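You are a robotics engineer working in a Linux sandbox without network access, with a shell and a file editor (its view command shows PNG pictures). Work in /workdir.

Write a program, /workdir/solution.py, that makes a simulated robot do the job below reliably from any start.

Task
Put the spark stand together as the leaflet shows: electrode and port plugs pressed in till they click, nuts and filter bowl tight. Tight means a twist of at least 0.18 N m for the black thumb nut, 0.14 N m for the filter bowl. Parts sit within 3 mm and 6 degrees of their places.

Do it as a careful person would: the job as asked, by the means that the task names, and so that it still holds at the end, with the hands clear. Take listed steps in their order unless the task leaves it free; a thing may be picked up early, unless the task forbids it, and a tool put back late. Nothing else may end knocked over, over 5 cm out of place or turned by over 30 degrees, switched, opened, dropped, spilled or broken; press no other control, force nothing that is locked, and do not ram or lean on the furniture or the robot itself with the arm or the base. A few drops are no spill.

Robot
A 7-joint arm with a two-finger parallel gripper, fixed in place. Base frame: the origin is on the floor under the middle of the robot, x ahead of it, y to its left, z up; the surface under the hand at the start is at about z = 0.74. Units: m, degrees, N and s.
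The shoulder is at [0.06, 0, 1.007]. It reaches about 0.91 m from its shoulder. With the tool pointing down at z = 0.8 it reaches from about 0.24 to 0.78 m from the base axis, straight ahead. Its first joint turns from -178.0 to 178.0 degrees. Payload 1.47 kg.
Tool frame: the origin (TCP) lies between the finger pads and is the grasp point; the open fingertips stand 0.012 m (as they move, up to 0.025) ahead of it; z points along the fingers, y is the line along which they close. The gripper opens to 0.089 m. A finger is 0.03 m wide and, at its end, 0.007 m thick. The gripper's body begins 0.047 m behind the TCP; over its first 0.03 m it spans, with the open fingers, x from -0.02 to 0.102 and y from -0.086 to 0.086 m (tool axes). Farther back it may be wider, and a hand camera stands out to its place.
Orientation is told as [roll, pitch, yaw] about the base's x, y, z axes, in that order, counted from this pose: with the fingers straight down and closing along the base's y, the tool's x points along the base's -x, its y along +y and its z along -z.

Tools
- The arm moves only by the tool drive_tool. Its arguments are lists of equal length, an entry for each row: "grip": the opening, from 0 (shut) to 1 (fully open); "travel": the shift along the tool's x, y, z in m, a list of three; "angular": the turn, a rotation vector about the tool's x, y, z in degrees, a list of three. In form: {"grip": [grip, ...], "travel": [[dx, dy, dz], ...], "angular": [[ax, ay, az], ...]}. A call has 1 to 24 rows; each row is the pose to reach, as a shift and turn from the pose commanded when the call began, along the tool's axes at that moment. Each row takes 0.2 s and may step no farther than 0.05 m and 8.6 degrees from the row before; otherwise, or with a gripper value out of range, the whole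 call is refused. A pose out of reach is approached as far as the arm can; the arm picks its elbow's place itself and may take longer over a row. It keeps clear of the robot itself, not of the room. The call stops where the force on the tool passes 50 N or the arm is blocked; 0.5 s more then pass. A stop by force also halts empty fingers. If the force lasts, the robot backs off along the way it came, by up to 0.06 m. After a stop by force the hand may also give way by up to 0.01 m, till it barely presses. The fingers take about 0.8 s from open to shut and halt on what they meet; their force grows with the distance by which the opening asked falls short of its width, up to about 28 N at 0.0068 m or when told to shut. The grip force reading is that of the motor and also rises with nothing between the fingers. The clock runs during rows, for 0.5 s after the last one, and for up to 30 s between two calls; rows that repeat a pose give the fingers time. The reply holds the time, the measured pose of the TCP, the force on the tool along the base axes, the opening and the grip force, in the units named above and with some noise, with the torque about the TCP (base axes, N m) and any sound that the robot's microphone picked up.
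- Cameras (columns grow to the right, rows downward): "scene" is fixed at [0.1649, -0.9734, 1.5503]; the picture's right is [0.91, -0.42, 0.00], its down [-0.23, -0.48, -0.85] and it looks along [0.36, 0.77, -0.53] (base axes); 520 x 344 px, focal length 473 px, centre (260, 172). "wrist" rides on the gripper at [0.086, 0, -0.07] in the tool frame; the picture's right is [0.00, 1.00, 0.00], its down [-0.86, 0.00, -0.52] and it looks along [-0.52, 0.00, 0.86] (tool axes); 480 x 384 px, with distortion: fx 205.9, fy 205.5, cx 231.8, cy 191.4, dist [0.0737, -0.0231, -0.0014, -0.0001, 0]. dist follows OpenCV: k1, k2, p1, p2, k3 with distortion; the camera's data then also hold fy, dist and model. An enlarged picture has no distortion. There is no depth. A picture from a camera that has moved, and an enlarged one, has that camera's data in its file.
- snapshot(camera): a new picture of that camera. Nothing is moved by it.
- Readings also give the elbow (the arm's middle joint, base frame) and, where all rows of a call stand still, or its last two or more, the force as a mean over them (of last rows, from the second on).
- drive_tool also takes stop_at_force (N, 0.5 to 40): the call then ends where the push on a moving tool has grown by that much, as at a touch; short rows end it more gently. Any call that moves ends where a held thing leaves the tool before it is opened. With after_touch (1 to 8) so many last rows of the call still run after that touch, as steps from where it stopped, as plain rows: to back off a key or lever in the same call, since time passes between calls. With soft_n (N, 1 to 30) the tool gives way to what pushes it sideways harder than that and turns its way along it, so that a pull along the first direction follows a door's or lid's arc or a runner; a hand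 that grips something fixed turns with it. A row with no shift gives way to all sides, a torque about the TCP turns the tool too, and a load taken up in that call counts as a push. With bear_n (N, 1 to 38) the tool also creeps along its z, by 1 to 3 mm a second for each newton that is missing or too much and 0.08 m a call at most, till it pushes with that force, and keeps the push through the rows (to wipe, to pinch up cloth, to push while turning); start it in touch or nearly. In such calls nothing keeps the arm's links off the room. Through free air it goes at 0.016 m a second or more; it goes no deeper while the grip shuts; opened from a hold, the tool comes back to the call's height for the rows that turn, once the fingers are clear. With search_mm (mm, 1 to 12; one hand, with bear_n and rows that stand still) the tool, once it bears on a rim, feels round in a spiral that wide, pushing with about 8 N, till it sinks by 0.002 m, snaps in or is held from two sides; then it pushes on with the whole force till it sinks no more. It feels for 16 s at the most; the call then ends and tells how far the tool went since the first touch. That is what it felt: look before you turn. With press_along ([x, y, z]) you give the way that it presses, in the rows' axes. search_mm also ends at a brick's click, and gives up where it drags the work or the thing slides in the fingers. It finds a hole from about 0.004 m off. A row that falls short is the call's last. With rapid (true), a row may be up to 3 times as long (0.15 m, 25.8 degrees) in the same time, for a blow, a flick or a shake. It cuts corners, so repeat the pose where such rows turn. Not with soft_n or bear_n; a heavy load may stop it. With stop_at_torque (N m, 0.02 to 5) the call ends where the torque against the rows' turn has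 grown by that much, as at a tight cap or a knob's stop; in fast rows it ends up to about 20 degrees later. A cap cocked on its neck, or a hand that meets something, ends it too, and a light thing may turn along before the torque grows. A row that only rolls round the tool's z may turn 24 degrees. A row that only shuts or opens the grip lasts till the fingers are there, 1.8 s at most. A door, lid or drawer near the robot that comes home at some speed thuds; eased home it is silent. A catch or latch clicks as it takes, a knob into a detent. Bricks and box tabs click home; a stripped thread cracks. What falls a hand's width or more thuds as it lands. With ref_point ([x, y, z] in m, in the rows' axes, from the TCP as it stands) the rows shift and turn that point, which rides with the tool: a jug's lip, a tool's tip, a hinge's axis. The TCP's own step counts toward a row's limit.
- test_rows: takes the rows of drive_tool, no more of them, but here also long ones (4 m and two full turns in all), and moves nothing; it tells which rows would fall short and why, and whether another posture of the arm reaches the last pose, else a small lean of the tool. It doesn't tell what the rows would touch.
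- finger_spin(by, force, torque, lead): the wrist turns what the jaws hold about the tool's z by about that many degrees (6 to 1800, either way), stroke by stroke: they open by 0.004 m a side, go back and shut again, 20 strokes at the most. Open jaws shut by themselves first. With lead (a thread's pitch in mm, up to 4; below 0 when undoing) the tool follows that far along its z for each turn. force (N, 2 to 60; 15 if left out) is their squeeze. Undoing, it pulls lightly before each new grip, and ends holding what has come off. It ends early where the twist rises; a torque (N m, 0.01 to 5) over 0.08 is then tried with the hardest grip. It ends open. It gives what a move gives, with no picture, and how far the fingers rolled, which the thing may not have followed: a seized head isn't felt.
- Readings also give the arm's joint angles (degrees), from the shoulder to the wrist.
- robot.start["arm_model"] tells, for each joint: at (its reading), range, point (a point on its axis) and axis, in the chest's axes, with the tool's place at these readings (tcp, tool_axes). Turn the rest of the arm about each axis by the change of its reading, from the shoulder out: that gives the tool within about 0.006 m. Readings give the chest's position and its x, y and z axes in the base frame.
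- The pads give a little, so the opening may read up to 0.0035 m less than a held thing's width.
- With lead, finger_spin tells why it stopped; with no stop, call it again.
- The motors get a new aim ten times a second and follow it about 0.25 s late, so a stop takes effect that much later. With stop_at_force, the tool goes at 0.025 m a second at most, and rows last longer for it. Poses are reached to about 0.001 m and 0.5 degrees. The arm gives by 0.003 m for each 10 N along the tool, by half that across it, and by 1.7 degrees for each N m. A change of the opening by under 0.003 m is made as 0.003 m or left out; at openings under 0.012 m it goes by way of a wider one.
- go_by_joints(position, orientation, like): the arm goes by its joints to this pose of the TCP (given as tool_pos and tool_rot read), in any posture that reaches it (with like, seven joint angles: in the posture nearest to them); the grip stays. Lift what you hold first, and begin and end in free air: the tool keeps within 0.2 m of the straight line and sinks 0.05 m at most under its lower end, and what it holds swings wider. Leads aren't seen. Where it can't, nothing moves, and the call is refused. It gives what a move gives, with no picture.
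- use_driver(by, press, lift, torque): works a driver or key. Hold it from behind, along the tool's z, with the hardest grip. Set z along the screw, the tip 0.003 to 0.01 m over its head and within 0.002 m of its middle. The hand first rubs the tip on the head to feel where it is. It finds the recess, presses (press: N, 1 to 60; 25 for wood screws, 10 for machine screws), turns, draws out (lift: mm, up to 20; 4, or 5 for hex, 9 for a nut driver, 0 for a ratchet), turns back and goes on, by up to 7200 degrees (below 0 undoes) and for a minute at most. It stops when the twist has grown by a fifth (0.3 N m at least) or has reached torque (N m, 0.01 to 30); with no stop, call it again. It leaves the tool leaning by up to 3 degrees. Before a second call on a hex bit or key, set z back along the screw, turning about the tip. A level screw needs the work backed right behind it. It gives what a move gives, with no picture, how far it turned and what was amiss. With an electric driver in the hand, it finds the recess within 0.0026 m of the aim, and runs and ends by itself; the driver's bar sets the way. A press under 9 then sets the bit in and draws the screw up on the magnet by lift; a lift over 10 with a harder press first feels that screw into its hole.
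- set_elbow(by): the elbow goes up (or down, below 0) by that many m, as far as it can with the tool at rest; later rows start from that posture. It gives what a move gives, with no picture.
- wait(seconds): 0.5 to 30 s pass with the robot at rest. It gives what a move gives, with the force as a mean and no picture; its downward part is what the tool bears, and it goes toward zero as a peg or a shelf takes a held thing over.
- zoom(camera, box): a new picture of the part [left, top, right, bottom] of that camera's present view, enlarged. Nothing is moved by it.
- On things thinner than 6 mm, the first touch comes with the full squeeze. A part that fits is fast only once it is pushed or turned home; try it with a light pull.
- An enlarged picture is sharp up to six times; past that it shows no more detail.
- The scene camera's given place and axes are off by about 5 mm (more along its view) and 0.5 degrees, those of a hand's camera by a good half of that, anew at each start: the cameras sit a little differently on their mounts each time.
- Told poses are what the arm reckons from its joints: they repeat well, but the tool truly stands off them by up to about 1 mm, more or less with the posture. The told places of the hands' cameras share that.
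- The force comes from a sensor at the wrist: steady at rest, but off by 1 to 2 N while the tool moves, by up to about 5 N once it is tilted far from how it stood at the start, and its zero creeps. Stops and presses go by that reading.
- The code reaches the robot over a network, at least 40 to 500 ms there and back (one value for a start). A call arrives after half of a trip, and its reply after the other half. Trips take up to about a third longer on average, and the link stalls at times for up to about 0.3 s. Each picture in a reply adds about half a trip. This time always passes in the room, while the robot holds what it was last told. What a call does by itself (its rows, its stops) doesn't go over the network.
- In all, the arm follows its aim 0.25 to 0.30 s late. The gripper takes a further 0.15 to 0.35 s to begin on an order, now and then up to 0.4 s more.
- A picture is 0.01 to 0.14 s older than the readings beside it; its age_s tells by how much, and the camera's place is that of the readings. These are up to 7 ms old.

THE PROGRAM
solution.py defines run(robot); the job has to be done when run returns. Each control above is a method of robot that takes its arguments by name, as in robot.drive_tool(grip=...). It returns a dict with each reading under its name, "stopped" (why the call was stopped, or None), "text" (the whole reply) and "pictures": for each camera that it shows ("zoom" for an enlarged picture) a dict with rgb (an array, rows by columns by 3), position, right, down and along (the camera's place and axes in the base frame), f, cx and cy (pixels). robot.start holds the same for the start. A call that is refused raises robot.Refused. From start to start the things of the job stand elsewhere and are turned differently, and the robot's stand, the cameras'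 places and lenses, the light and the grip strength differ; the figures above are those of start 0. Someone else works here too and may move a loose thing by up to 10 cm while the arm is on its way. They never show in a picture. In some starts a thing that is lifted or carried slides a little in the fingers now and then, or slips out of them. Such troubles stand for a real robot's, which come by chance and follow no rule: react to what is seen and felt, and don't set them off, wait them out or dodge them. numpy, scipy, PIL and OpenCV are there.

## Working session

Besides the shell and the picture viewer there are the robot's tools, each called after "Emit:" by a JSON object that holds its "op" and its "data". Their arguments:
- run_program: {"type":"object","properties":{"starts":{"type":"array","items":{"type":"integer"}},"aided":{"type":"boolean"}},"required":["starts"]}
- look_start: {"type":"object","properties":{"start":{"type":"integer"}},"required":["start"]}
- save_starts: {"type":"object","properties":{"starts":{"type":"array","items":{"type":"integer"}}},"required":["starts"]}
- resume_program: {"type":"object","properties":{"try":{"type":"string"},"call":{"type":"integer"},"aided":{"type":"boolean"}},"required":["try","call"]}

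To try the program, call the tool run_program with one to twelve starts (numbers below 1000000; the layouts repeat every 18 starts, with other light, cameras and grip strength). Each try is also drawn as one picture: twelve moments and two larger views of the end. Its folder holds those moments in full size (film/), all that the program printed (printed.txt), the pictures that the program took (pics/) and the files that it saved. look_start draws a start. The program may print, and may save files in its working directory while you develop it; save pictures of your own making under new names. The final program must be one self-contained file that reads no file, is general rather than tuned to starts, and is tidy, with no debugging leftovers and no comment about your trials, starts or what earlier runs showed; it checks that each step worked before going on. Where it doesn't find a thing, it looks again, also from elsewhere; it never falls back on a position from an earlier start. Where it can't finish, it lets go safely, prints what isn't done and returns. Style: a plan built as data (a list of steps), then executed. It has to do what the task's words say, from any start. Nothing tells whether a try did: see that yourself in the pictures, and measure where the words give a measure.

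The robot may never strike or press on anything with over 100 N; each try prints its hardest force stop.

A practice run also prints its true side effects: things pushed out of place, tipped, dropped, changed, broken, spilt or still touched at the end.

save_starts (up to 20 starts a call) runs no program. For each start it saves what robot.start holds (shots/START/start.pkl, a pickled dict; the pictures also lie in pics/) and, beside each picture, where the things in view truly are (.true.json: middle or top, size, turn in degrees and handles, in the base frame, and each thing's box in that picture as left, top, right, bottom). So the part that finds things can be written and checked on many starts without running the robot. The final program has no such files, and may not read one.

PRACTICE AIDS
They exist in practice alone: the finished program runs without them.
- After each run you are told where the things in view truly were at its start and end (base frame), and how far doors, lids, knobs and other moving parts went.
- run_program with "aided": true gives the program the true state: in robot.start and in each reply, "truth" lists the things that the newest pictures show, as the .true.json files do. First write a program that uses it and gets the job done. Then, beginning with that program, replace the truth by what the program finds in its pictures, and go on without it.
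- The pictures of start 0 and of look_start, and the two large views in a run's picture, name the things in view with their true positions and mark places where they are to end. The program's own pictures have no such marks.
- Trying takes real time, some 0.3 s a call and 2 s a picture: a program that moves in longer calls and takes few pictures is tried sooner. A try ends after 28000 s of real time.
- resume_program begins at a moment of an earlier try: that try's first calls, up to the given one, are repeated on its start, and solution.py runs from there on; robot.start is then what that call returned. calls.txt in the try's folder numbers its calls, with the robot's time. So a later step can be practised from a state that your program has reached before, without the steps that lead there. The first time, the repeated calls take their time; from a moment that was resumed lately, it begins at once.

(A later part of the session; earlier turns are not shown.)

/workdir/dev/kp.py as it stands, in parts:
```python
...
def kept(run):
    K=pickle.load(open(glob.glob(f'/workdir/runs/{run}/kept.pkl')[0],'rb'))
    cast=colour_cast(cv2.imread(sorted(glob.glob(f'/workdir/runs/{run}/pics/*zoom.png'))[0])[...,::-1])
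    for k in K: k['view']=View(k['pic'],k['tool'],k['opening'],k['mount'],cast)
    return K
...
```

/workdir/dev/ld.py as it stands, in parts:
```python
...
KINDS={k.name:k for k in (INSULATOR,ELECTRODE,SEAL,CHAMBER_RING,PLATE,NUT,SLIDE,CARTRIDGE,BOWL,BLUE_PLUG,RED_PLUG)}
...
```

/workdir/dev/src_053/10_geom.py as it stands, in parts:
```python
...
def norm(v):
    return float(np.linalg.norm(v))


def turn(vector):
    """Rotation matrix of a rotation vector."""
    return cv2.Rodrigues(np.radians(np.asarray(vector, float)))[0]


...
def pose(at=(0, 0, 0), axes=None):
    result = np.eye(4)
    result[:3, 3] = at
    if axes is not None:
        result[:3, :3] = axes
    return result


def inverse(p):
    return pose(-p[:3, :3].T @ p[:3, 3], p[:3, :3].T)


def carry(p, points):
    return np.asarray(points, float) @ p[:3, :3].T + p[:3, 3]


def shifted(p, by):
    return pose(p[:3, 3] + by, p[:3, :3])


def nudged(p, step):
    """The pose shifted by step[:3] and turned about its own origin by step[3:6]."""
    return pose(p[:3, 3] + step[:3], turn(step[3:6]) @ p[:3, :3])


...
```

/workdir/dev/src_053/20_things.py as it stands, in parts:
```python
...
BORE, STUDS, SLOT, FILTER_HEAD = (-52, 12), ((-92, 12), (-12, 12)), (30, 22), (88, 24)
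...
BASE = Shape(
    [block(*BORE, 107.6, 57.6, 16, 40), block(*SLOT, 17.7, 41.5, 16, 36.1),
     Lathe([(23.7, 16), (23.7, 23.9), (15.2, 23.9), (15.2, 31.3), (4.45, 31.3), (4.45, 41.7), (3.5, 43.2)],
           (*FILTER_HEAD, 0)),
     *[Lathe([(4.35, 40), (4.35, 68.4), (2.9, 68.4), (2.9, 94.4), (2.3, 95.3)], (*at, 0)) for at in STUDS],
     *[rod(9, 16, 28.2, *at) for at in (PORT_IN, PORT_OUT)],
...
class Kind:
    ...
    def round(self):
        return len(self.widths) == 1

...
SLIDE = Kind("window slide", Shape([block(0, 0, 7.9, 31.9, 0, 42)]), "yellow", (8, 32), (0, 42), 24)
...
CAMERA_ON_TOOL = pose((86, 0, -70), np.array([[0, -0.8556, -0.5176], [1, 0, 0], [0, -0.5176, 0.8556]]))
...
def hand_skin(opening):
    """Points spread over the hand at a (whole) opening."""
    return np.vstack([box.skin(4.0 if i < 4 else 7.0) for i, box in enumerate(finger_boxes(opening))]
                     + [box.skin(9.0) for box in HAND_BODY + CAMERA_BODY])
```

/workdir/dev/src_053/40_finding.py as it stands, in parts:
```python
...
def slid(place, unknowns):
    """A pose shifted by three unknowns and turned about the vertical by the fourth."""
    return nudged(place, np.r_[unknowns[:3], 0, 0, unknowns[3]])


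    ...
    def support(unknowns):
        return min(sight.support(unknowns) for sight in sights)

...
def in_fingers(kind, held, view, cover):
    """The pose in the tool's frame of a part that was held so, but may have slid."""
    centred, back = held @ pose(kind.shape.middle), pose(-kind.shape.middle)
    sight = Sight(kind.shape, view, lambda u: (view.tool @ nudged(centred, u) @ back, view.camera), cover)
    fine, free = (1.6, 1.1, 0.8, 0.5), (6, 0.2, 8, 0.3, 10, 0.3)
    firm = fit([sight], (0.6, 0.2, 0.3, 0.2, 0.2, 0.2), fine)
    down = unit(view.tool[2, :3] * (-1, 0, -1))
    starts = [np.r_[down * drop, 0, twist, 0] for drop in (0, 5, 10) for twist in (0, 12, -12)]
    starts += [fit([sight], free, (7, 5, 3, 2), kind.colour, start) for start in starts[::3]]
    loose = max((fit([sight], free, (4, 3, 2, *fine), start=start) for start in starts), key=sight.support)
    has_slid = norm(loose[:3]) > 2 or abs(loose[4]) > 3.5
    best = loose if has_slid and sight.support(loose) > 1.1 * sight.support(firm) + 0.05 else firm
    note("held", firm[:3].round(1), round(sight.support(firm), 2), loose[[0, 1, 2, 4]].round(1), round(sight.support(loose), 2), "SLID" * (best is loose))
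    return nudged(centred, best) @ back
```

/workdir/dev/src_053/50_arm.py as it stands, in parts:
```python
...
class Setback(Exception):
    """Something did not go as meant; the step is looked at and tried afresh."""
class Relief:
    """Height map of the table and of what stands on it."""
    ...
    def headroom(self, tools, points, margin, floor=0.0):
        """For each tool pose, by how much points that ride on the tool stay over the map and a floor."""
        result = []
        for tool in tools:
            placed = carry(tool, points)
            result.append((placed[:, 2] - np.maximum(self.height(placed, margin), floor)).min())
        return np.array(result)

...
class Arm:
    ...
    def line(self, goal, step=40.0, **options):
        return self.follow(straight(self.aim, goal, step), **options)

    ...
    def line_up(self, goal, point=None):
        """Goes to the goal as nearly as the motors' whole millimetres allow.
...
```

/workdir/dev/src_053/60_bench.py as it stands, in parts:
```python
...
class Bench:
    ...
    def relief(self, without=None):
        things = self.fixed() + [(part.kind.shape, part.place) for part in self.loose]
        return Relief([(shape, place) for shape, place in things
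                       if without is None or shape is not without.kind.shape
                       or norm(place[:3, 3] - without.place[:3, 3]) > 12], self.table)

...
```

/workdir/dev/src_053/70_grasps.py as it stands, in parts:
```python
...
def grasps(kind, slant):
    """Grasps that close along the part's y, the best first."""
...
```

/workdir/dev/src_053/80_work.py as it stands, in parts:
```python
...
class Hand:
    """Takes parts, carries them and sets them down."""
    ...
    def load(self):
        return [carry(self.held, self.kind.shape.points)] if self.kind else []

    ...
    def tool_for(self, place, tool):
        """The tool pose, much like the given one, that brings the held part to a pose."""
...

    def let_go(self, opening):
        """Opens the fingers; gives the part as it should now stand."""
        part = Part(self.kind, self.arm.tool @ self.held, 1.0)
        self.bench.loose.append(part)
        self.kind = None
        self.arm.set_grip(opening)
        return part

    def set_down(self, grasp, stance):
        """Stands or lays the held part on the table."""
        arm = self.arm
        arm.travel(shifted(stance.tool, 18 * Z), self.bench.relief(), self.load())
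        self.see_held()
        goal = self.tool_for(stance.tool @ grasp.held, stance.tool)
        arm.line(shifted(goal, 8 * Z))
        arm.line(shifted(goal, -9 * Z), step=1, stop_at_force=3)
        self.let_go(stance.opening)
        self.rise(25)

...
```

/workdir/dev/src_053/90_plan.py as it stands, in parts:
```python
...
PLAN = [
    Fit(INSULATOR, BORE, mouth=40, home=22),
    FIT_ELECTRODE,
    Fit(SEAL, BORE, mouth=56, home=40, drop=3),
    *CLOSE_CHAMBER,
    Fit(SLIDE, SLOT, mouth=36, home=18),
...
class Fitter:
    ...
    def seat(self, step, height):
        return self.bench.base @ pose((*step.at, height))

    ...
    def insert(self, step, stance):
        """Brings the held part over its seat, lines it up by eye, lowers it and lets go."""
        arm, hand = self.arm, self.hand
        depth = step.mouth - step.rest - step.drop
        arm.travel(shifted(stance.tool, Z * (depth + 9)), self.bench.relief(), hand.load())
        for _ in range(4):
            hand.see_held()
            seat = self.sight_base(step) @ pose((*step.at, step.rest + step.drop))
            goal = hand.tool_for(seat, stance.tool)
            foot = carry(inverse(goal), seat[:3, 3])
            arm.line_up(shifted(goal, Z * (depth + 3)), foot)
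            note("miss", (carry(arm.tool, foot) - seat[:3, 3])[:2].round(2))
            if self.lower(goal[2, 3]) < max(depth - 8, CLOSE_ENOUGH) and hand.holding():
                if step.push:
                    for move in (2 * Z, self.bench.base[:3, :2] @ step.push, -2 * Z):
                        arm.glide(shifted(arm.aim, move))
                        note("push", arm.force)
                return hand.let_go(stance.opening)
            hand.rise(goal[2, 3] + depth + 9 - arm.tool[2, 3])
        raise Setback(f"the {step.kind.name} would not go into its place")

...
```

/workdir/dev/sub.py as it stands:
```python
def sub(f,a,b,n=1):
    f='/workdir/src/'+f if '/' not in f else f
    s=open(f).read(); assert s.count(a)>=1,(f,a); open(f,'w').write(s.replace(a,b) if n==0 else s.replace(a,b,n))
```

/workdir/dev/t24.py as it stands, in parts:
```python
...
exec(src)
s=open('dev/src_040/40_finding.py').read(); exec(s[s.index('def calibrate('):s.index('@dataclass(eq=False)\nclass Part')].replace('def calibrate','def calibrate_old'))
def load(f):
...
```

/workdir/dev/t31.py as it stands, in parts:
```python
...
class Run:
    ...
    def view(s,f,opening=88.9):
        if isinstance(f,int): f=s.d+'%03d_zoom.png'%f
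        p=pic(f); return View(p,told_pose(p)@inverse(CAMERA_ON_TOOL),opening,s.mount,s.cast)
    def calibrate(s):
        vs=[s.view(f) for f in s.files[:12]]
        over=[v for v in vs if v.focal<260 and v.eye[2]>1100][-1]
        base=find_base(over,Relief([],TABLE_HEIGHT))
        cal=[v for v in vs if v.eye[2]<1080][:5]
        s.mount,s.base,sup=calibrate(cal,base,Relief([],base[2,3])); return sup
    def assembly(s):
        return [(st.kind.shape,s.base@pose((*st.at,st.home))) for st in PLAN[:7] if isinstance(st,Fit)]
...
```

```bash
cd /workdir && cat > dev/p54.py <<'E'
exec(open('/workdir/dev/sub.py').read())
sub('40_finding.py','''    """The pose in the tool's frame of a part that was held so, but may have slid."""
    centred,''','''    """The pose in the tool's frame of a part that was held so, but may have slid.

    The fingers hide much of it, so of the slips that explain the picture the smallest is believed.
    """
    def merit(slip):
        return sight.support(slip) - 0.07 * norm(slip / free)

    centred,''')
sub('40_finding.py',"for start in starts), key=sight.support)","for start in starts), key=merit)")
sub('40_finding.py',"has_slid and sight.support(loose) > 1.1","has_slid and merit(loose) > 1.1")
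sub('80_work.py','''    def let_go(self, opening):''','''    def check_room(self, tool):
        """Makes sure that the hand fits at a pose that makes up for how the part sits in the fingers."""
        if self.bench.relief().headroom([tool], hand_skin(round(self.width)), 0)[0] < 0:
            raise Setback(f"the {self.kind.name} has shifted too far in the fingers")

    def let_go(self, opening):''')
sub('80_work.py','''        arm.line(shifted(goal, 8 * Z))
''','''        self.check_room(shifted(goal, 8 * Z))
        arm.line(shifted(goal, 8 * Z))
''')
sub('90_plan.py','''            foot = carry(inverse(goal), seat[:3, 3])
            arm.line_up(shifted(goal, Z * (depth + 3)), foot)
''','''            foot, above = carry(inverse(goal), seat[:3, 3]), shifted(goal, Z * (depth + 3))
            hand.check_room(above)
            arm.line_up(above, foot)
''')
E
python3 dev/p54.py && diff -r dev/src_053 src; cat > dev/t34.py <<'E'
exec(open('/workdir/dev/t31.py').read().split("if __name__")[0])
import types
r=Run('053_start98'); r.calibrate()
v=r.view(584,31); rel=Relief([(BASE,r.base)]+r.assembly(),r.base[2,3]); g=grasps(SLIDE,0)[0]
for flip in (0,180):
    for dx in (0,.3,-.3): in_fingers(SLIDE,shifted(g.held@pose(axes=turn(Z*flip)),(dx,0,0)),v,rel)
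bench=types.SimpleNamespace(arm=None,eye=None,relief=lambda:rel)
h=Hand(bench); h.kind,h.width=SLIDE,31; m=pose(SLIDE.shape.middle); seat=r.base@pose((*SLOT,18))
for tw in (0,5,10,15,20,28,38,-10,-28):
    h.held=nudged(g.held@m,np.r_[0,0,0,0,tw,0])@inverse(m); above=shifted(h.tool_for(seat,v.tool),21*Z)
    try: h.check_room(above); res='ok'
    except Setback as e: res=str(e)
    print(tw,(above@CAMERA_ON_TOOL)[:3,3],rel.headroom([above],hand_skin(31),0),res)
# room at the corrected poses of all kept in-hand pictures
low=[]
for f in [f for f in glob.glob('/workdir/runs/0[34]*/kept.pkl') if os.path.getsize(f)>2e7]:
    K=pickle.load(open(f,'rb')); b=[k['base'] for k in K if k['tag']=='seat'][0]
    for k in K:
        if k['tag']!='held': continue
        kind=KINDS[k['kind']]; idx=[i for i,s in enumerate(PLAN) if isinstance(s,Fit) and s.kind is kind][-1]
        cover=Relief([(BASE,b)]+[(s.kind.shape,b@pose((*s.at,s.home))) for s in PLAN[:idx] if isinstance(s,Fit)],b[2,3])
        low.append((round(float(cover.headroom([shifted(k['tool'],-6*Z)],hand_skin(round(k['opening'])),3)[0]),1),kind.name))
print(len(low),sorted(low)[:8])
E
python3 dev/t34.py
```

```text
diff -r dev/src_053/40_finding.py src/40_finding.py
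312c312,318
<     """The pose in the tool's frame of a part that was held so, but may have slid."""
---
>     """The pose in the tool's frame of a part that was held so, but may have slid.
> 
>     The fingers hide much of it, so of the slips that explain the picture the smallest is believed.
>     """
>     def merit(slip):
>         return sight.support(slip) - 0.07 * norm(slip / free)
> 
320c326
<     loose = max((fit([sight], free, (4, 3, 2, *fine), start=start) for start in starts), key=sight.support)
---
>     loose = max((fit([sight], free, (4, 3, 2, *fine), start=start) for start in starts), key=merit)
322c328
<     best = loose if has_slid and sight.support(loose) > 1.1 * sight.support(firm) + 0.05 else firm
---
>     best = loose if has_slid and merit(loose) > 1.1 * sight.support(firm) + 0.05 else firm
diff -r dev/src_053/80_work.py src/80_work.py
127a128,132
>     def check_room(self, tool):
>         """Makes sure that the hand fits at a pose that makes up for how the part sits in the fingers."""
>         if self.bench.relief().headroom([tool], hand_skin(round(self.width)), 0)[0] < 0:
>             raise Setback(f"the {self.kind.name} has shifted too far in the fingers")
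> 
141a147
>         self.check_room(shifted(goal, 8 * Z))
diff -r dev/src_053/90_plan.py src/90_plan.py
194,195c194,196
<             foot = carry(inverse(goal), seat[:3, 3])
<             arm.line_up(shifted(goal, Z * (depth + 3)), foot)
---
>             foot, above = carry(inverse(goal), seat[:3, 3]), shifted(goal, Z * (depth + 3))
>             hand.check_room(above)
>             arm.line_up(above, foot)
  # slabs [0.24, 0.75]
  # held [-0.1 -0.   0. ] 0.72 [-0.2 -0.   0.3 -1. ] 0.93 
  # held [ 0.1 -0.   0.1] 0.75 [-0.5 -0.   0.3 -1. ] 0.93 
  # held [ 0.1 -0.   0.1] 0.73 [ 0.1 -0.   0.3 -1. ] 0.93 
  # held [-0.1 -0.   0. ] 0.72 [-0.3 -0.   0.4 -0.9] 0.93 
  # held [ 0.1 -0.   0.1] 0.75 [-0.6 -0.   0.4 -0.9] 0.93 
  # held [ 0.1 -0.   0.1] 0.73 [-0.  -0.   0.4 -0.9] 0.93 
0 [616.4 -44.2 898.1] [26.8] ok
5 [624.4 -42.9 890.3] [26.1] ok
10 [631.8 -41.7 881.7] [25.2] ok
15 [638.4 -40.6 872.5] [23.6] ok
20 [644.2 -39.6 862.8] [-0.5] the window slide has shifted too far in the fingers
28 [651.6 -38.3 846.3] [-11.2] the window slide has shifted too far in the fingers
38 [657.6 -37.3 824.5] [-25.6] the window slide has shifted too far in the fingers
-10 [598.4 -47.2 911.6] [25.2] ok
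-28 [561.3 -53.5 927.1] [22.3] ok
301 [(1.7, 'black thumb nut'), (1.7, 'black thumb nut'), (5.3, 'copper chamber ring'), (7.7, 'blue port plug'), (7.7, 'red port plug'), (8.0, 'blue port plug'), (8.1, 'red port plug'), (8.2, 'blue port plug')]
```

```bash
cd /workdir && python3 dev/final.py && python3 -m py_compile solution.py && cp solution.py dev/final_d.py && rm -rf dev/src_054 && cp -r src dev/src_054 && diff dev/final_c.py solution.py | grep -c '^[<>]'
```

```text
2313 lines; long: []
unused: ['run']
undefined: []
 local edges {'eye'}
23
```

Emit:
{"op": "run_program", "data": {"starts": [99,100,101,102,103,104,105,106,107,111,113,116]}}

```text
start 99: the program ran to its end; ended at 1612 s after 747 calls; force stops 0; side effects: none; picture: runs/054_start99/film.png
truly, at the start (base frame, m): spark stand base middle [0.653, 0.073, 0.788], turned -95.0 degrees; ceramic insulator middle [0.502, 0.426, 0.754], turned 56.0 degrees; sealing ring middle [0.635, 0.275, 0.762], turned -90.0 degrees; copper chamber ring middle [0.68, 0.422, 0.76], turned -116.0 degrees; sample table plate middle [0.712, 0.32, 0.764], turned -90.0 degrees; window slide middle [0.64, -0.25, 0.771], turned -90.0 degrees; filter cartridge middle [0.671, -0.189, 0.768], turned -15.0 degrees; brass electrode middle [0.565, 0.27, 0.779], turned -90.0 degrees; black thumb nut middle [0.59, -0.095, 0.75], turned -97.0 degrees; black thumb nut middle [0.694, -0.097, 0.752], turned -14.0 degrees; filter bowl middle [0.552, -0.152, 0.771], turned 84.0 degrees; blue port plug middle [0.644, -0.112, 0.759], turned 93.0 degrees; red port plug middle [0.562, -0.318, 0.749], turned -62.0 degrees; plug stand middle [0.565, -0.267, 0.756], turned -90.0 degrees; plug stand middle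 [0.565, -0.212, 0.756], turned -90.0 degrees
truly, at the end (base frame, m): spark stand base middle [0.653, 0.073, 0.788], turned -95.0 degrees; sealing ring middle [0.668, 0.124, 0.782], turned -64.0 degrees; copper chamber ring middle [0.668, 0.124, 0.797], turned -119.0 degrees; sample table plate middle [0.667, 0.124, 0.813], turned 85.0 degrees; window slide middle [0.671, 0.042, 0.779], turned 85.0 degrees; brass electrode middle [0.667, 0.124, 0.788], turned -66.0 degrees; black thumb nut middle [0.671, 0.164, 0.824], turned -175.0 degrees; black thumb nut middle [0.664, 0.084, 0.824], turned 166.0 degrees; filter bowl middle [0.668, -0.016, 0.791], turned -107.0 degrees; blue port plug middle [0.609, 0.045, 0.772], turned -157.0 degrees; red port plug middle [0.604, -0.015, 0.772], turned 51.0 degrees; plug stand middle [0.565, -0.212, 0.756], turned -90.0 degrees; argon line board middle [0.64, -0.2, 0.75], turned -90.0 degrees; spark stand leaflet middle [0.894, 0.011, 0.873], turned -91.0 degrees; plug stand middle [0.565, -0.267, 0.756], turned -90.0 degrees; electrode rest middle [0.565, 0.27, 0.759], turned -90.0 degrees
Done: fit the ceramic insulator
Done: fit the brass electrode
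Done: fit the sealing ring
Done: fit the copper chamber ring
Done: fit the sample table plate
Done: fit the black thumb nut
Done: fit the black thumb nut
Done: tighten the black thumb nuts
Done: fit the window slide
Done: fit the filter cartridge
Done: fit the filter bowl
Done: tighten the filter bowl
Done: fit the blue port plug
Done: fit the red port plug

start 100: the program ran to its end; ended at 1671 s after 734 calls; force stops 0; side effects: none; picture: runs/054_start100/film.png
truly, at the start (base frame, m): spark stand base middle [0.527, -0.044, 0.788], turned -1.0 degrees; ceramic insulator middle [0.487, 0.242, 0.767], turned 80.0 degrees; sealing ring middle [0.601, 0.141, 0.762], turned -81.0 degrees; copper chamber ring middle [0.563, 0.275, 0.762], turned -64.0 degrees; sample table plate middle [0.669, 0.198, 0.764], turned -81.0 degrees; window slide middle [0.59, -0.4, 0.771], turned -90.0 degrees; filter cartridge middle [0.612, -0.323, 0.768], turned -90.0 degrees; brass electrode middle [0.532, 0.125, 0.779], turned -81.0 degrees; black thumb nut middle [0.624, -0.248, 0.752], turned -128.0 degrees; black thumb nut middle [0.591, -0.365, 0.757], turned 91.0 degrees; filter bowl middle [0.491, -0.209, 0.761], turned 21.0 degrees; blue port plug middle [0.666, -0.314, 0.759], turned 72.0 degrees; red port plug middle [0.59, -0.44, 0.759], turned 27.0 degrees; plug stand middle [0.515, -0.362, 0.756], turned -90.0 degrees; plug stand middle [0.515, -0.417, 0.756], turned -90.0 degrees; argon line board middle [0.59, -0.35, 0.75], turned -90.0 degrees
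truly, at the end (base frame, m): spark stand base middle [0.527, -0.044, 0.788], turned -1.0 degrees; sealing ring middle [0.475, -0.034, 0.782], turned -97.0 degrees; copper chamber ring middle [0.475, -0.033, 0.797], turned -94.0 degrees; sample table plate middle [0.476, -0.034, 0.813], turned 179.0 degrees; window slide middle [0.558, -0.025, 0.779], turned -1.0 degrees; black thumb nut middle [0.515, -0.034, 0.824], turned -117.0 degrees; black thumb nut middle [0.435, -0.033, 0.824], turned 88.0 degrees; filter bowl middle [0.615, -0.024, 0.791], turned -46.0 degrees; blue port plug middle [0.558, -0.087, 0.772], turned -112.0 degrees; red port plug middle [0.618, -0.088, 0.772], turned -73.0 degrees; spark stand leaflet middle [0.853, -0.083, 0.873], turned -93.0 degrees; electrode rest middle [0.532, 0.125, 0.759], turned -81.0 degrees; argon line board middle [0.59, -0.35, 0.75], turned -90.0 degrees; spark chamber board middle [0.598, 0.186, 0.75], turned -81.0 degrees; plug stand middle [0.515, -0.362, 0.756], turned -90.0 degrees; plug stand middle [0.515, -0.417, 0.756], turned -90.0 degrees
Done: fit the ceramic insulator
Done: fit the brass electrode
Done: fit the sealing ring
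Done: fit the copper chamber ring
Setback in the step to fit the sample table plate: the sample table plate slipped out
Done: fit the sample table plate
Setback in the step to fit the black thumb nut: the arm was stopped on its way: stopped in row 11: the held thing left the tool; the commanded pose is now the measured one
Done: fit the black thumb nut
Done: fit the black thumb nut
Done: tighten the black thumb nuts
Done: fit the window slide
Done: fit the filter cartridge
Done: fit the filter bowl
Done: tighten the filter bowl
Done: fit the blue port plug
Done: fit the red port plug

start 101: the program ran to its end; ended at 1801 s after 842 calls; force stops 0; side effects: none; picture: runs/054_start101/film.png
truly, at the start (base frame, m): spark stand base middle [0.536, 0.036, 0.788], turned -175.0 degrees; ceramic insulator middle [0.449, 0.318, 0.755], turned -90.0 degrees; sealing ring middle [0.6, 0.206, 0.762], turned -85.0 degrees; copper chamber ring middle [0.577, 0.279, 0.762], turned 106.0 degrees; sample table plate middle [0.673, 0.258, 0.764], turned -85.0 degrees; window slide middle [0.59, -0.3, 0.771], turned -90.0 degrees; filter cartridge middle [0.568, -0.225, 0.768], turned -99.0 degrees; brass electrode middle [0.531, 0.195, 0.779], turned -85.0 degrees; black thumb nut middle [0.638, -0.169, 0.757], turned -25.0 degrees; black thumb nut middle [0.668, -0.3, 0.757], turned -90.0 degrees; filter bowl middle [0.679, -0.228, 0.771], turned -145.0 degrees; blue port plug middle [0.605, -0.219, 0.759], turned -69.0 degrees; red port plug middle [0.467, -0.338, 0.752], turned -134.0 degrees; electrode rest middle [0.531, 0.195, 0.759], turned -85.0 degrees; spark chamber board middle [0.601, 0.251, 0.75], turned -85.0 degrees
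truly, at the end (base frame, m): spark stand base middle [0.536, 0.036, 0.788], turned -175.0 degrees; sealing ring middle [0.589, 0.032, 0.782], turned -66.0 degrees; sample table plate middle [0.588, 0.032, 0.813], turned -175.0 degrees; window slide middle [0.508, 0.013, 0.779], turned 5.0 degrees; black thumb nut middle [0.629, 0.035, 0.824], turned -32.0 degrees; black thumb nut middle [0.549, 0.027, 0.824], turned -108.0 degrees; filter bowl middle [0.45, 0.006, 0.791], turned 173.0 degrees; blue port plug middle [0.5, 0.075, 0.772], turned -74.0 degrees; red port plug middle [0.44, 0.069, 0.772], turned -156.0 degrees; electrode rest middle [0.531, 0.194, 0.759], turned -85.0 degrees; spark chamber board middle [0.601, 0.251, 0.75], turned -85.0 degrees; plug stand middle [0.515, -0.262, 0.756], turned -90.0 degrees; argon line board middle [0.59, -0.25, 0.75], turned -90.0 degrees; spark stand leaflet middle [0.845, 0.012, 0.873], turned -89.0 degrees; plug stand middle [0.515, -0.317, 0.756], turned -90.0 degrees
Done: fit the ceramic insulator
Setback in the step to fit the brass electrode: the brass electrode slipped out
Done: fit the brass electrode
Done: fit the sealing ring
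Done: fit the copper chamber ring
Setback in the step to fit the sample table plate: the sample table plate slipped out
Done: fit the sample table plate
Done: fit the black thumb nut
Done: fit the black thumb nut
Done: tighten the black thumb nuts
Setback in the step to fit the window slide: the arm was stopped on its way: stopped in row 4: the held thing left the tool; the commanded pose is now the measured one
Done: fit the window slide
Done: fit the filter cartridge
Setback in the step to fit the filter bowl: the arm was stopped on its way: stopped in row 5: the held thing left the tool; the commanded pose is now the measured one
Done: fit the filter bowl
Done: tighten the filter bowl
Setback in the step to fit the blue port plug: the arm was stopped on its way: stopped in row 16: the held thing left the tool; the commanded pose is now the measured one
Done: fit the blue port plug
Setback in the step to fit the red port plug: it found no way there; nothing moved
Setback in the step to fit the red port plug: the arm was stopped on its way: stopped in row 24: the held thing left the tool; the commanded pose is now the measured one
Done: fit the red port plug

start 102: the program ran to its end; ended at 1841 s after 760 calls; force stops 0; side effects: none; picture: runs/054_start102/film.png
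truly, at the start (base frame, m): spark stand base middle [0.556, -0.129, 0.788], turned -160.0 degrees; ceramic insulator middle [0.486, 0.15, 0.767], turned -2.0 degrees; sealing ring middle [0.583, 0.075, 0.762], turned -87.0 degrees; copper chamber ring middle [0.542, 0.203, 0.762], turned -161.0 degrees; sample table plate middle [0.657, 0.124, 0.764], turned -87.0 degrees; window slide middle [0.59, -0.45, 0.771], turned -90.0 degrees; filter cartridge middle [0.573, -0.337, 0.768], turned 16.0 degrees; brass electrode middle [0.513, 0.066, 0.779], turned -87.0 degrees; black thumb nut middle [0.631, -0.295, 0.75], turned -76.0 degrees; black thumb nut middle [0.665, -0.402, 0.757], turned 63.0 degrees; filter bowl middle [0.521, -0.306, 0.77], turned 37.0 degrees; blue port plug middle [0.559, -0.402, 0.759], turned -103.0 degrees; red port plug middle [0.431, -0.488, 0.749], turned -75.0 degrees; plug stand middle [0.515, -0.412, 0.756], turned -90.0 degrees; plug stand middle [0.515, -0.467, 0.756], turned -90.0 degrees; argon line board middle [0.59, -0.4, 0.75], turned -90.0 degrees
truly, at the end (base frame, m): spark stand base middle [0.556, -0.129, 0.788], turned -160.0 degrees; sealing ring middle [0.608, -0.121, 0.782], turned -112.0 degrees; copper chamber ring middle [0.609, -0.12, 0.797], turned 161.0 degrees; sample table plate middle [0.608, -0.12, 0.813], turned -160.0 degrees; window slide middle [0.535, -0.158, 0.779], turned 20.0 degrees; black thumb nut middle [0.646, -0.107, 0.824], turned 164.0 degrees; black thumb nut middle [0.571, -0.134, 0.824], turned -1.0 degrees; filter bowl middle [0.481, -0.18, 0.791], turned 51.0 degrees; blue port plug middle [0.512, -0.101, 0.772], turned 107.0 degrees; red port plug middle [0.456, -0.121,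 0.772], turned -80.0 degrees; electrode rest middle [0.513, 0.066, 0.759], turned -87.0 degrees; spark chamber board middle [0.586, 0.12, 0.75], turned -87.0 degrees; argon line board middle [0.59, -0.4, 0.75], turned -90.0 degrees; spark stand leaflet middle [0.839, -0.093, 0.873], turned -96.0 degrees; plug stand middle [0.515, -0.467, 0.756], turned -90.0 degrees
Done: fit the ceramic insulator
Done: fit the brass electrode
Done: fit the sealing ring
Done: fit the copper chamber ring
Done: fit the sample table plate
Done: fit the black thumb nut
Done: fit the black thumb nut
Done: tighten the black thumb nuts
Done: fit the window slide
Done: fit the filter cartridge
Done: fit the filter bowl
Done: tighten the filter bowl
Done: fit the blue port plug
Done: fit the red port plug

start 103: the program ran to its end; ended at 1587 s after 731 calls; force stops 0; side effects: none; picture: runs/054_start103/film.png
truly, at the start (base frame, m): spark stand base middle [0.632, -0.024, 0.788], turned 177.0 degrees; ceramic insulator middle [0.642, 0.28, 0.767], turned 99.0 degrees; sealing ring middle [0.643, 0.189, 0.762], turned -92.0 degrees; copper chamber ring middle [0.715, 0.334, 0.76], turned -67.0 degrees; sample table plate middle [0.721, 0.231, 0.764], turned -92.0 degrees; window slide middle [0.64, -0.3, 0.771], turned -90.0 degrees; filter cartridge middle [0.68, -0.204, 0.768], turned 26.0 degrees; brass electrode middle [0.573, 0.186, 0.779], turned -92.0 degrees; black thumb nut middle [0.675, -0.145, 0.753], turned 152.0 degrees; black thumb nut middle [0.719, -0.267, 0.757], turned -139.0 degrees; filter bowl middle [0.587, -0.199, 0.771], turned 99.0 degrees; blue port plug middle [0.538, -0.195, 0.759], turned 160.0 degrees; red port plug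 middle [0.565, -0.317, 0.766], turned -90.0 degrees; plug stand middle [0.565, -0.317, 0.756], turned -90.0 degrees; plug stand middle [0.565, -0.262, 0.756], turned -90.0 degrees
truly, at the end (base frame, m): spark stand base middle [0.632, -0.024, 0.788], turned 177.0 degrees; sealing ring middle [0.684, -0.037, 0.782], turned -112.0 degrees; copper chamber ring middle [0.684, -0.038, 0.797], turned -132.0 degrees; sample table plate middle [0.683, -0.037, 0.813], turned 176.0 degrees; window slide middle [0.601, -0.043, 0.779], turned -3.0 degrees; brass electrode middle [0.683, -0.037, 0.788], turned -109.0 degrees; black thumb nut middle [0.643, -0.035, 0.824], turned 17.0 degrees; black thumb nut middle [0.723, -0.039, 0.824], turned 151.0 degrees; filter bowl middle [0.543, -0.041, 0.791], turned -128.0 degrees; blue port plug middle [0.602, 0.02, 0.772], turned 67.0 degrees; red port plug middle [0.542, 0.023, 0.772], turned -109.0 degrees; electrode rest middle [0.572, 0.186, 0.759], turned -92.0 degrees; spark chamber board middle [0.649, 0.234, 0.75], turned -92.0 degrees; plug stand middle [0.565, -0.262, 0.756], turned -90.0 degrees; argon line board middle [0.64, -0.25, 0.75], turned -90.0 degrees; spark stand leaflet middle [0.892, 0.002, 0.873], turned -91.0 degrees
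Done: fit the ceramic insulator
Done: fit the brass electrode
Done: fit the sealing ring
Done: fit the copper chamber ring
Done: fit the sample table plate
Done: fit the black thumb nut
Done: fit the black thumb nut
Done: tighten the black thumb nuts
Done: fit the window slide
Done: fit the filter cartridge
Done: fit the filter bowl
Done: tighten the filter bowl
Done: fit the blue port plug
Done: fit the red port plug

start 104: the program ran to its end; ended at 2041 s after 772 calls; force stops 0; side effects: none; picture: runs/054_start104/film.png
truly, at the start (base frame, m): spark stand base middle [0.517, 0.079, 0.788], turned 165.0 degrees; ceramic insulator middle [0.531, 0.318, 0.767], turned 86.0 degrees; sealing ring middle [0.589, 0.262, 0.762], turned -99.0 degrees; copper chamber ring middle [0.537, 0.389, 0.762], turned 58.0 degrees; sample table plate middle [0.672, 0.295, 0.764], turned -99.0 degrees; window slide middle [0.59, -0.25, 0.771], turned -90.0 degrees; filter cartridge middle [0.647, -0.068, 0.758], turned 122.0 degrees; brass electrode middle [0.519, 0.267, 0.779], turned -99.0 degrees; black thumb nut middle [0.649, -0.167, 0.757], turned -73.0 degrees; black thumb nut middle [0.673, -0.118, 0.757], turned 93.0 degrees; filter bowl middle [0.515, -0.145, 0.776], turned -90.0 degrees; blue port plug middle [0.606, -0.206, 0.759], turned -108.0 degrees; red port plug middle [0.711, -0.247, 0.752], turned 35.0 degrees; plug stand middle [0.515, -0.212, 0.756], turned -90.0 degrees; plug stand middle [0.515, -0.267, 0.756], turned -90.0 degrees; argon line board middle [0.59, -0.2, 0.75], turned -90.0 degrees
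truly, at the end (base frame, m): spark stand base middle [0.517, 0.079, 0.788], turned 165.0 degrees; sealing ring middle [0.565, 0.056, 0.782], turned -129.0 degrees; copper chamber ring middle [0.565, 0.055, 0.797], turned 12.0 degrees; sample table plate middle [0.566, 0.056, 0.813], turned 165.0 degrees; window slide middle [0.483, 0.067, 0.779], turned -15.0 degrees; black thumb nut middle [0.603, 0.046, 0.824], turned 169.0 degrees; black thumb nut middle [0.526, 0.066, 0.824], turned 57.0 degrees; filter bowl middle [0.426, 0.081, 0.791], turned -61.0 degrees; blue port plug middle [0.497, 0.128, 0.772], turned 123.0 degrees; red port plug middle [0.439, 0.144, 0.772], turned 124.0 degrees; electrode rest middle [0.519, 0.267, 0.759], turned -99.0 degrees; spark chamber board middle [0.601, 0.306, 0.75], turned -99.0 degrees; plug stand middle [0.515, -0.212, 0.756], turned -90.0 degrees; argon line board middle [0.59, -0.2, 0.75], turned -90.0 degrees; spark stand leaflet middle [0.851, 0.059, 0.873], turned -89.0 degrees
Done: fit the ceramic insulator
Done: fit the brass electrode
Done: fit the sealing ring
Done: fit the copper chamber ring
Done: fit the sample table plate
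Done: fit the black thumb nut
Done: fit the black thumb nut
Done: tighten the black thumb nuts
Setback in the step to fit the window slide: the window slide would not go into its place
Done: fit the window slide
Done: fit the filter cartridge
Done: fit the filter bowl
Done: tighten the filter bowl
Done: fit the blue port plug
Done: fit the red port plug

start 105: the program ran to its end; ended at 1748 s after 751 calls; force stops 0; side effects: none; picture: runs/054_start105/film.png
truly, at the start (base frame, m): spark stand base middle [0.592, 0.068, 0.788], turned -66.0 degrees; ceramic insulator middle [0.495, 0.435, 0.755], turned 87.0 degrees; sealing ring middle [0.644, 0.294, 0.762], turned -85.0 degrees; copper chamber ring middle [0.643, 0.362, 0.762], turned -108.0 degrees; sample table plate middle [0.717, 0.345, 0.764], turned -85.0 degrees; window slide middle [0.64, -0.25, 0.771], turned -90.0 degrees; filter cartridge middle [0.621, -0.081, 0.751], turned -170.0 degrees; brass electrode middle [0.574, 0.284, 0.779], turned -85.0 degrees; black thumb nut middle [0.645, -0.151, 0.757], turned -44.0 degrees; black thumb nut middle [0.718, -0.25, 0.757], turned -90.0 degrees; filter bowl middle [0.538, -0.124, 0.77], turned -117.0 degrees; blue port plug middle [0.683, -0.199, 0.759], turned -170.0 degrees; red port plug middle [0.732, -0.316, 0.749], turned -79.0 degrees; plug stand middle [0.565, -0.212, 0.756], turned -90.0 degrees; plug stand middle [0.565, -0.267, 0.756], turned -90.0 degrees; argon line board middle [0.64, -0.2, 0.75], turned -90.0 degrees
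truly, at the end (base frame, m): spark stand base middle [0.592, 0.068, 0.788], turned -66.0 degrees; sample table plate middle [0.58, 0.119, 0.813], turned -67.0 degrees; window slide middle [0.623, 0.049, 0.779], turned -66.0 degrees; brass electrode middle [0.58, 0.119, 0.788], turned -152.0 degrees; black thumb nut middle [0.564, 0.156, 0.824], turned -99.0 degrees; black thumb nut middle [0.596, 0.083, 0.824], turned -150.0 degrees; filter bowl middle [0.648, -0.004, 0.791], turned 118.0 degrees; blue port plug middle [0.567, 0.022, 0.772], turned 172.0 degrees; red port plug middle [0.591, -0.033, 0.772], turned -62.0 degrees; plug stand middle [0.565, -0.212, 0.756], turned -90.0 degrees; argon line board middle [0.64, -0.2, 0.75], turned -90.0 degrees; plug stand middle [0.565, -0.267, 0.756], turned -90.0 degrees; spark stand leaflet middle [0.896, 0.067, 0.873], turned -93.0 degrees; electrode rest middle [0.574, 0.283, 0.759], turned -86.0 degrees; spark chamber board middle [0.645, 0.339, 0.75], turned -85.0 degrees
Done: fit the ceramic insulator
Done: fit the brass electrode
Done: fit the sealing ring
Done: fit the copper chamber ring
Done: fit the sample table plate
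Done: fit the black thumb nut
Done: fit the black thumb nut
Done: tighten the black thumb nuts
Done: fit the window slide
Done: fit the filter cartridge
Done: fit the filter bowl
Done: tighten the filter bowl
Done: fit the blue port plug
Done: fit the red port plug

start 106: the program ran to its end; ended at 1622 s after 697 calls; force stops 0; side effects: none; picture: runs/054_start106/film.png
truly, at the start (base frame, m): spark stand base middle [0.535, 0.011, 0.788], turned -10.0 degrees; ceramic insulator middle [0.489, 0.296, 0.767], turned 92.0 degrees; sealing ring middle [0.598, 0.176, 0.762], turned -87.0 degrees; copper chamber ring middle [0.605, 0.326, 0.759], turned -21.0 degrees; sample table plate middle [0.673, 0.225, 0.764], turned -87.0 degrees; window slide middle [0.59, -0.35, 0.771], turned -90.0 degrees; filter cartridge middle [0.622, -0.281, 0.768], turned -10.0 degrees; brass electrode middle [0.529, 0.167, 0.779], turned -87.0 degrees; black thumb nut middle [0.59, -0.164, 0.747], turned 115.0 degrees; black thumb nut middle [0.676, -0.234, 0.757], turned 134.0 degrees; filter bowl middle [0.538, -0.224, 0.771], turned -3.0 degrees; blue port plug middle [0.544, -0.168, 0.749], turned 174.0 degrees; red port plug middle [0.615, -0.384, 0.759], turned 153.0 degrees; plug stand middle [0.515, -0.367, 0.756], turned -90.0 degrees; plug stand middle [0.515, -0.312, 0.756], turned -90.0 degrees; argon line board middle [0.59, -0.3, 0.75], turned -90.0 degrees
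truly, at the end (base frame, m): spark stand base middle [0.535, 0.011, 0.788], turned -11.0 degrees; sealing ring middle [0.487, 0.031, 0.782], turned -98.0 degrees; copper chamber ring middle [0.487, 0.031, 0.797], turned -111.0 degrees; sample table plate middle [0.486, 0.029, 0.813], turned 169.0 degrees; window slide middle [0.568, 0.026, 0.779], turned -11.0 degrees; brass electrode middle [0.486, 0.03, 0.788], turned -97.0 degrees; black thumb nut middle [0.446, 0.038, 0.824], turned 26.0 degrees; black thumb nut middle [0.525, 0.023, 0.824], turned 76.0 degrees; filter bowl middle [0.626, 0.017, 0.791], turned -6.0 degrees; blue port plug middle [0.559, -0.036, 0.772], turned -100.0 degrees; red port plug middle [0.618, -0.047, 0.772], turned -81.0 degrees; spark stand leaflet middle [0.856, -0.003, 0.873], turned -93.0 degrees; electrode rest middle [0.528, 0.167, 0.759], turned -87.0 degrees; argon line board middle [0.59, -0.3, 0.75], turned -90.0 degrees; spark chamber board middle [0.601, 0.221, 0.75], turned -87.0 degrees; plug stand middle [0.515, -0.312, 0.756], turned -90.0 degrees
Done: fit the ceramic insulator
Done: fit the brass electrode
Done: fit the sealing ring
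Done: fit the copper chamber ring
Done: fit the sample table plate
Done: fit the black thumb nut
Done: fit the black thumb nut
Done: tighten the black thumb nuts
Done: fit the window slide
Done: fit the filter cartridge
Done: fit the filter bowl
Done: tighten the filter bowl
Done: fit the blue port plug
Done: fit the red port plug

start 107: the program ran to its end; ended at 1691 s after 733 calls; force stops 0; side effects: none; picture: runs/054_start107/film.png
truly, at the start (base frame, m): spark stand base middle [0.391, -0.496, 0.788], turned -51.0 degrees; ceramic insulator middle [0.649, -0.319, 0.767], turned 83.0 degrees; sealing ring middle [0.531, -0.39, 0.762], turned -136.0 degrees; copper chamber ring middle [0.696, -0.371, 0.762], turned 138.0 degrees; sample table plate middle [0.617, -0.415, 0.764], turned -136.0 degrees; window slide middle [0.17, -0.735, 0.771], turned -135.0 degrees; filter cartridge middle [0.174, -0.684, 0.768], turned -10.0 degrees; brass electrode middle [0.479, -0.343, 0.779], turned -136.0 degrees; black thumb nut middle [0.284, -0.684, 0.757], turned -94.0 degrees; black thumb nut middle [0.209, -0.636, 0.757], turned -31.0 degrees; filter bowl middle [0.171, -0.589, 0.771], turned 104.0 degrees; blue port plug middle [0.303, -0.635, 0.749], turned -131.0 degrees; red port plug middle [0.105, -0.694, 0.766], turned -135.0 degrees; plug stand middle [0.144, -0.655, 0.756], turned -135.0 degrees; plug stand middle [0.105, -0.694, 0.756], turned -135.0 degrees
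truly, at the end (base frame, m): spark stand base middle [0.391, -0.496, 0.788], turned -51.0 degrees; sealing ring middle [0.366, -0.45, 0.782], turned -142.0 degrees; copper chamber ring middle [0.365, -0.449, 0.797], turned 87.0 degrees; sample table plate middle [0.365, -0.451, 0.813], turned 129.0 degrees; window slide middle [0.425, -0.507, 0.779], turned -51.0 degrees; brass electrode middle [0.366, -0.45, 0.788], turned -143.0 degrees; black thumb nut middle [0.391, -0.481, 0.824], turned -153.0 degrees; black thumb nut middle [0.34, -0.419, 0.824], turned -107.0 degrees; filter bowl middle [0.463, -0.551, 0.791], turned 27.0 degrees; blue port plug middle [0.378, -0.548, 0.772], turned 174.0 degrees; red port plug middle [0.416, -0.594, 0.772], turned -141.0 degrees; spark stand leaflet middle [0.514, -0.752, 0.873], turned -137.0 degrees; argon line board middle [0.205, -0.7, 0.75], turned -135.0 degrees; electrode rest middle [0.479, -0.342, 0.759], turned -136.0 degrees; plug stand middle [0.144, -0.655, 0.756], turned -135.0 degrees; spark chamber board middle [0.567, -0.363, 0.75], turned -136.0 degrees
Done: fit the ceramic insulator
Done: fit the brass electrode
Done: fit the sealing ring
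Done: fit the copper chamber ring
Done: fit the sample table plate
Done: fit the black thumb nut
Done: fit the black thumb nut
Done: tighten the black thumb nuts
Done: fit the window slide
Done: fit the filter cartridge
Done: fit the filter bowl
Done: tighten the filter bowl
Done: fit the blue port plug
Done: fit the red port plug

start 111: the program ran to its end; ended at 1742 s after 747 calls; force stops 0; side effects: none; picture: runs/054_start111/film.png
truly, at the start (base frame, m): spark stand base middle [0.649, 0.077, 0.788], turned -88.0 degrees; ceramic insulator middle [0.516, 0.443, 0.754], turned -154.0 degrees; sealing ring middle [0.635, 0.275, 0.762], turned -90.0 degrees; copper chamber ring middle [0.634, 0.397, 0.762], turned 165.0 degrees; sample table plate middle [0.712, 0.32, 0.764], turned -90.0 degrees; window slide middle [0.64, -0.25, 0.771], turned -90.0 degrees; filter cartridge middle [0.558, -0.077, 0.751], turned -6.0 degrees; brass electrode middle [0.565, 0.27, 0.779], turned -90.0 degrees; black thumb nut middle [0.63, -0.14, 0.757], turned -32.0 degrees; black thumb nut middle [0.651, -0.204, 0.757], turned 106.0 degrees; filter bowl middle [0.565, -0.145, 0.776], turned -90.0 degrees; blue port plug middle [0.512, -0.066, 0.749], turned -12.0 degrees; red port plug middle [0.735, -0.295, 0.759], turned 34.0 degrees; plug stand middle [0.565, -0.267, 0.756], turned -90.0 degrees; plug stand middle [0.565, -0.212, 0.756], turned -90.0 degrees; argon line board middle [0.64, -0.2, 0.75], turned -90.0 degrees
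truly, at the end (base frame, m): spark stand base middle [0.649, 0.077, 0.788], turned -88.0 degrees; sample table plate middle [0.656, 0.129, 0.813], turned 92.0 degrees; window slide middle [0.67, 0.048, 0.779], turned 92.0 degrees; black thumb nut middle [0.656, 0.169, 0.824], turned -103.0 degrees; black thumb nut middle [0.659, 0.089, 0.824], turned 106.0 degrees; filter bowl middle [0.674, -0.01, 0.791], turned -74.0 degrees; blue port plug middle [0.608, 0.044, 0.772], turned 9.0 degrees; red port plug middle [0.61, -0.016, 0.772], turned -92.0 degrees; argon line board middle [0.64, -0.2, 0.75], turned -90.0 degrees; plug stand middle [0.565, -0.212, 0.756], turned -90.0 degrees; spark stand leaflet middle [0.891, -0.022, 0.873], turned -87.0 degrees; plug stand middle [0.565, -0.267, 0.756], turned -90.0 degrees; electrode rest middle [0.565, 0.268, 0.759], turned -90.0 degrees; spark chamber board middle [0.64, 0.32, 0.75], turned -90.0 degrees
Done: fit the ceramic insulator
Setback in the step to fit the brass electrode: the arm was stopped on its way: stopped in row 5: the held thing left the tool; the commanded pose is now the measured one
Done: fit the brass electrode
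Done: fit the sealing ring
Done: fit the copper chamber ring
Done: fit the sample table plate
Done: fit the black thumb nut
Done: fit the black thumb nut
Done: tighten the black thumb nuts
Done: fit the window slide
Done: fit the filter cartridge
Done: fit the filter bowl
Done: tighten the filter bowl
Done: fit the blue port plug
Done: fit the red port plug

start 113: the program ran to its end; ended at 1745 s after 746 calls; force stops 0; side effects: none; picture: runs/054_start113/film.png
truly, at the start (base frame, m): spark stand base middle [0.518, -0.026, 0.788], turned -172.0 degrees; ceramic insulator middle [0.443, 0.334, 0.755], turned -93.0 degrees; sealing ring middle [0.583, 0.199, 0.762], turned -93.0 degrees; copper chamber ring middle [0.691, 0.34, 0.76], turned -166.0 degrees; sample table plate middle [0.663, 0.24, 0.764], turned -93.0 degrees; window slide middle [0.579, -0.302, 0.771], turned -91.0 degrees; filter cartridge middle [0.594, -0.245, 0.768], turned -34.0 degrees; brass electrode middle [0.513, 0.198, 0.779], turned -93.0 degrees; black thumb nut middle [0.672, -0.151, 0.752], turned 14.0 degrees; black thumb nut middle [0.657, -0.304, 0.757], turned -91.0 degrees; filter bowl middle [0.586, -0.175, 0.771], turned 133.0 degrees; blue port plug middle [0.631, -0.256, 0.759], turned -178.0 degrees; red port plug middle [0.717, -0.261, 0.749], turned -15.0 degrees; electrode rest middle [0.513, 0.198, 0.759], turned -93.0 degrees; spark chamber board middle [0.591, 0.244, 0.75], turned -93.0 degrees
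truly, at the end (base frame, m): spark stand base middle [0.517, -0.026, 0.788], turned -172.0 degrees; sealing ring middle [0.571, -0.029, 0.782], turned -115.0 degrees; copper chamber ring middle [0.57, -0.03, 0.797], turned 115.0 degrees; sample table plate middle [0.571, -0.029, 0.813], turned -173.0 degrees; window slide middle [0.491, -0.051, 0.779], turned 8.0 degrees; black thumb nut middle [0.61, -0.023, 0.824], turned -174.0 degrees; black thumb nut middle [0.531, -0.035, 0.824], turned -165.0 degrees; filter bowl middle [0.433, -0.061, 0.791], turned -13.0 degrees; blue port plug middle [0.48, 0.011, 0.772], turned 57.0 degrees; red port plug middle [0.42, 0.002, 0.772], turned -64.0 degrees; electrode rest middle [0.513, 0.198, 0.759], turned -93.0 degrees; plug stand middle [0.505, -0.263, 0.756], turned -91.0 degrees; spark chamber board middle [0.591, 0.244, 0.75], turned -93.0 degrees; argon line board middle [0.58, -0.253, 0.75], turned -91.0 degrees; plug stand middle [0.503, -0.318, 0.756], turned -91.0 degrees; spark stand leaflet middle [0.854, -0.025, 0.873], turned -93.0 degrees
Done: fit the ceramic insulator
Done: fit the brass electrode
Done: fit the sealing ring
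Done: fit the copper chamber ring
Done: fit the sample table plate
Done: fit the black thumb nut
Done: fit the black thumb nut
Done: tighten the black thumb nuts
Done: fit the window slide
Done: fit the filter cartridge
Done: fit the filter bowl
Done: tighten the filter bowl
Done: fit the blue port plug
Done: fit the red port plug

start 116: the program ran to its end; ended at 1839 s after 806 calls; force stops 0; side effects: none; picture: runs/054_start116/film.png
truly, at the start (base frame, m): spark stand base middle [0.558, -0.033, 0.788], turned -170.0 degrees; ceramic insulator middle [0.563, 0.266, 0.767], turned -96.0 degrees; sealing ring middle [0.635, 0.225, 0.762], turned -90.0 degrees; copper chamber ring middle [0.622, 0.374, 0.759], turned -127.0 degrees; sample table plate middle [0.712, 0.27, 0.764], turned -90.0 degrees; window slide middle [0.647, -0.292, 0.771], turned -89.0 degrees; filter cartridge middle [0.646, -0.192, 0.768], turned -89.0 degrees; brass electrode middle [0.565, 0.22, 0.779], turned -90.0 degrees; black thumb nut middle [0.725, -0.238, 0.757], turned 89.0 degrees; black thumb nut middle [0.67, -0.252, 0.757], turned -179.0 degrees; filter bowl middle [0.733, -0.147, 0.771], turned -174.0 degrees; blue port plug middle [0.608, -0.252, 0.759], turned -98.0 degrees; red port plug middle [0.63, -0.325, 0.759], turned 171.0 degrees; electrode rest middle [0.565, 0.22, 0.759], turned -90.0 degrees; spark chamber board middle [0.64, 0.27, 0.75], turned -90.0 degrees; plug stand middle [0.572, -0.255, 0.756], turned -89.0 degrees
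truly, at the end (base frame, m): spark stand base middle [0.558, -0.033, 0.788], turned -170.0 degrees; sealing ring middle [0.612, -0.034, 0.782], turned -110.0 degrees; copper chamber ring middle [0.612, -0.034, 0.797], turned -168.0 degrees; sample table plate middle [0.611, -0.034, 0.813], turned -171.0 degrees; window slide middle [0.532, -0.058, 0.779], turned 10.0 degrees; black thumb nut middle [0.65, -0.028, 0.824], turned 7.0 degrees; black thumb nut middle [0.572, -0.041, 0.824], turned 172.0 degrees; filter bowl middle [0.475, -0.069, 0.791], turned -38.0 degrees; blue port plug middle [0.52, 0.003, 0.772], turned 171.0 degrees; red port plug middle [0.46, -0.007, 0.772], turned -25.0 degrees; electrode rest middle [0.565, 0.22, 0.759], turned -90.0 degrees; plug stand middle [0.572, -0.255, 0.756], turned -89.0 degrees; argon line board middle [0.646, -0.242, 0.75], turned -89.0 degrees; plug stand middle [0.573, -0.31, 0.756], turned -89.0 degrees; spark chamber board middle [0.64, 0.27, 0.75], turned -90.0 degrees
Done: fit the ceramic insulator
Done: fit the brass electrode
Done: fit the sealing ring
Done: fit the copper chamber ring
Done: fit the sample table plate
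Done: fit the black thumb nut
Done: fit the black thumb nut
Done: tighten the black thumb nuts
Done: fit the window slide
Done: fit the filter cartridge
Done: fit the filter bowl
Done: tighten the filter bowl
Done: fit the blue port plug
Done: fit the red port plug
```

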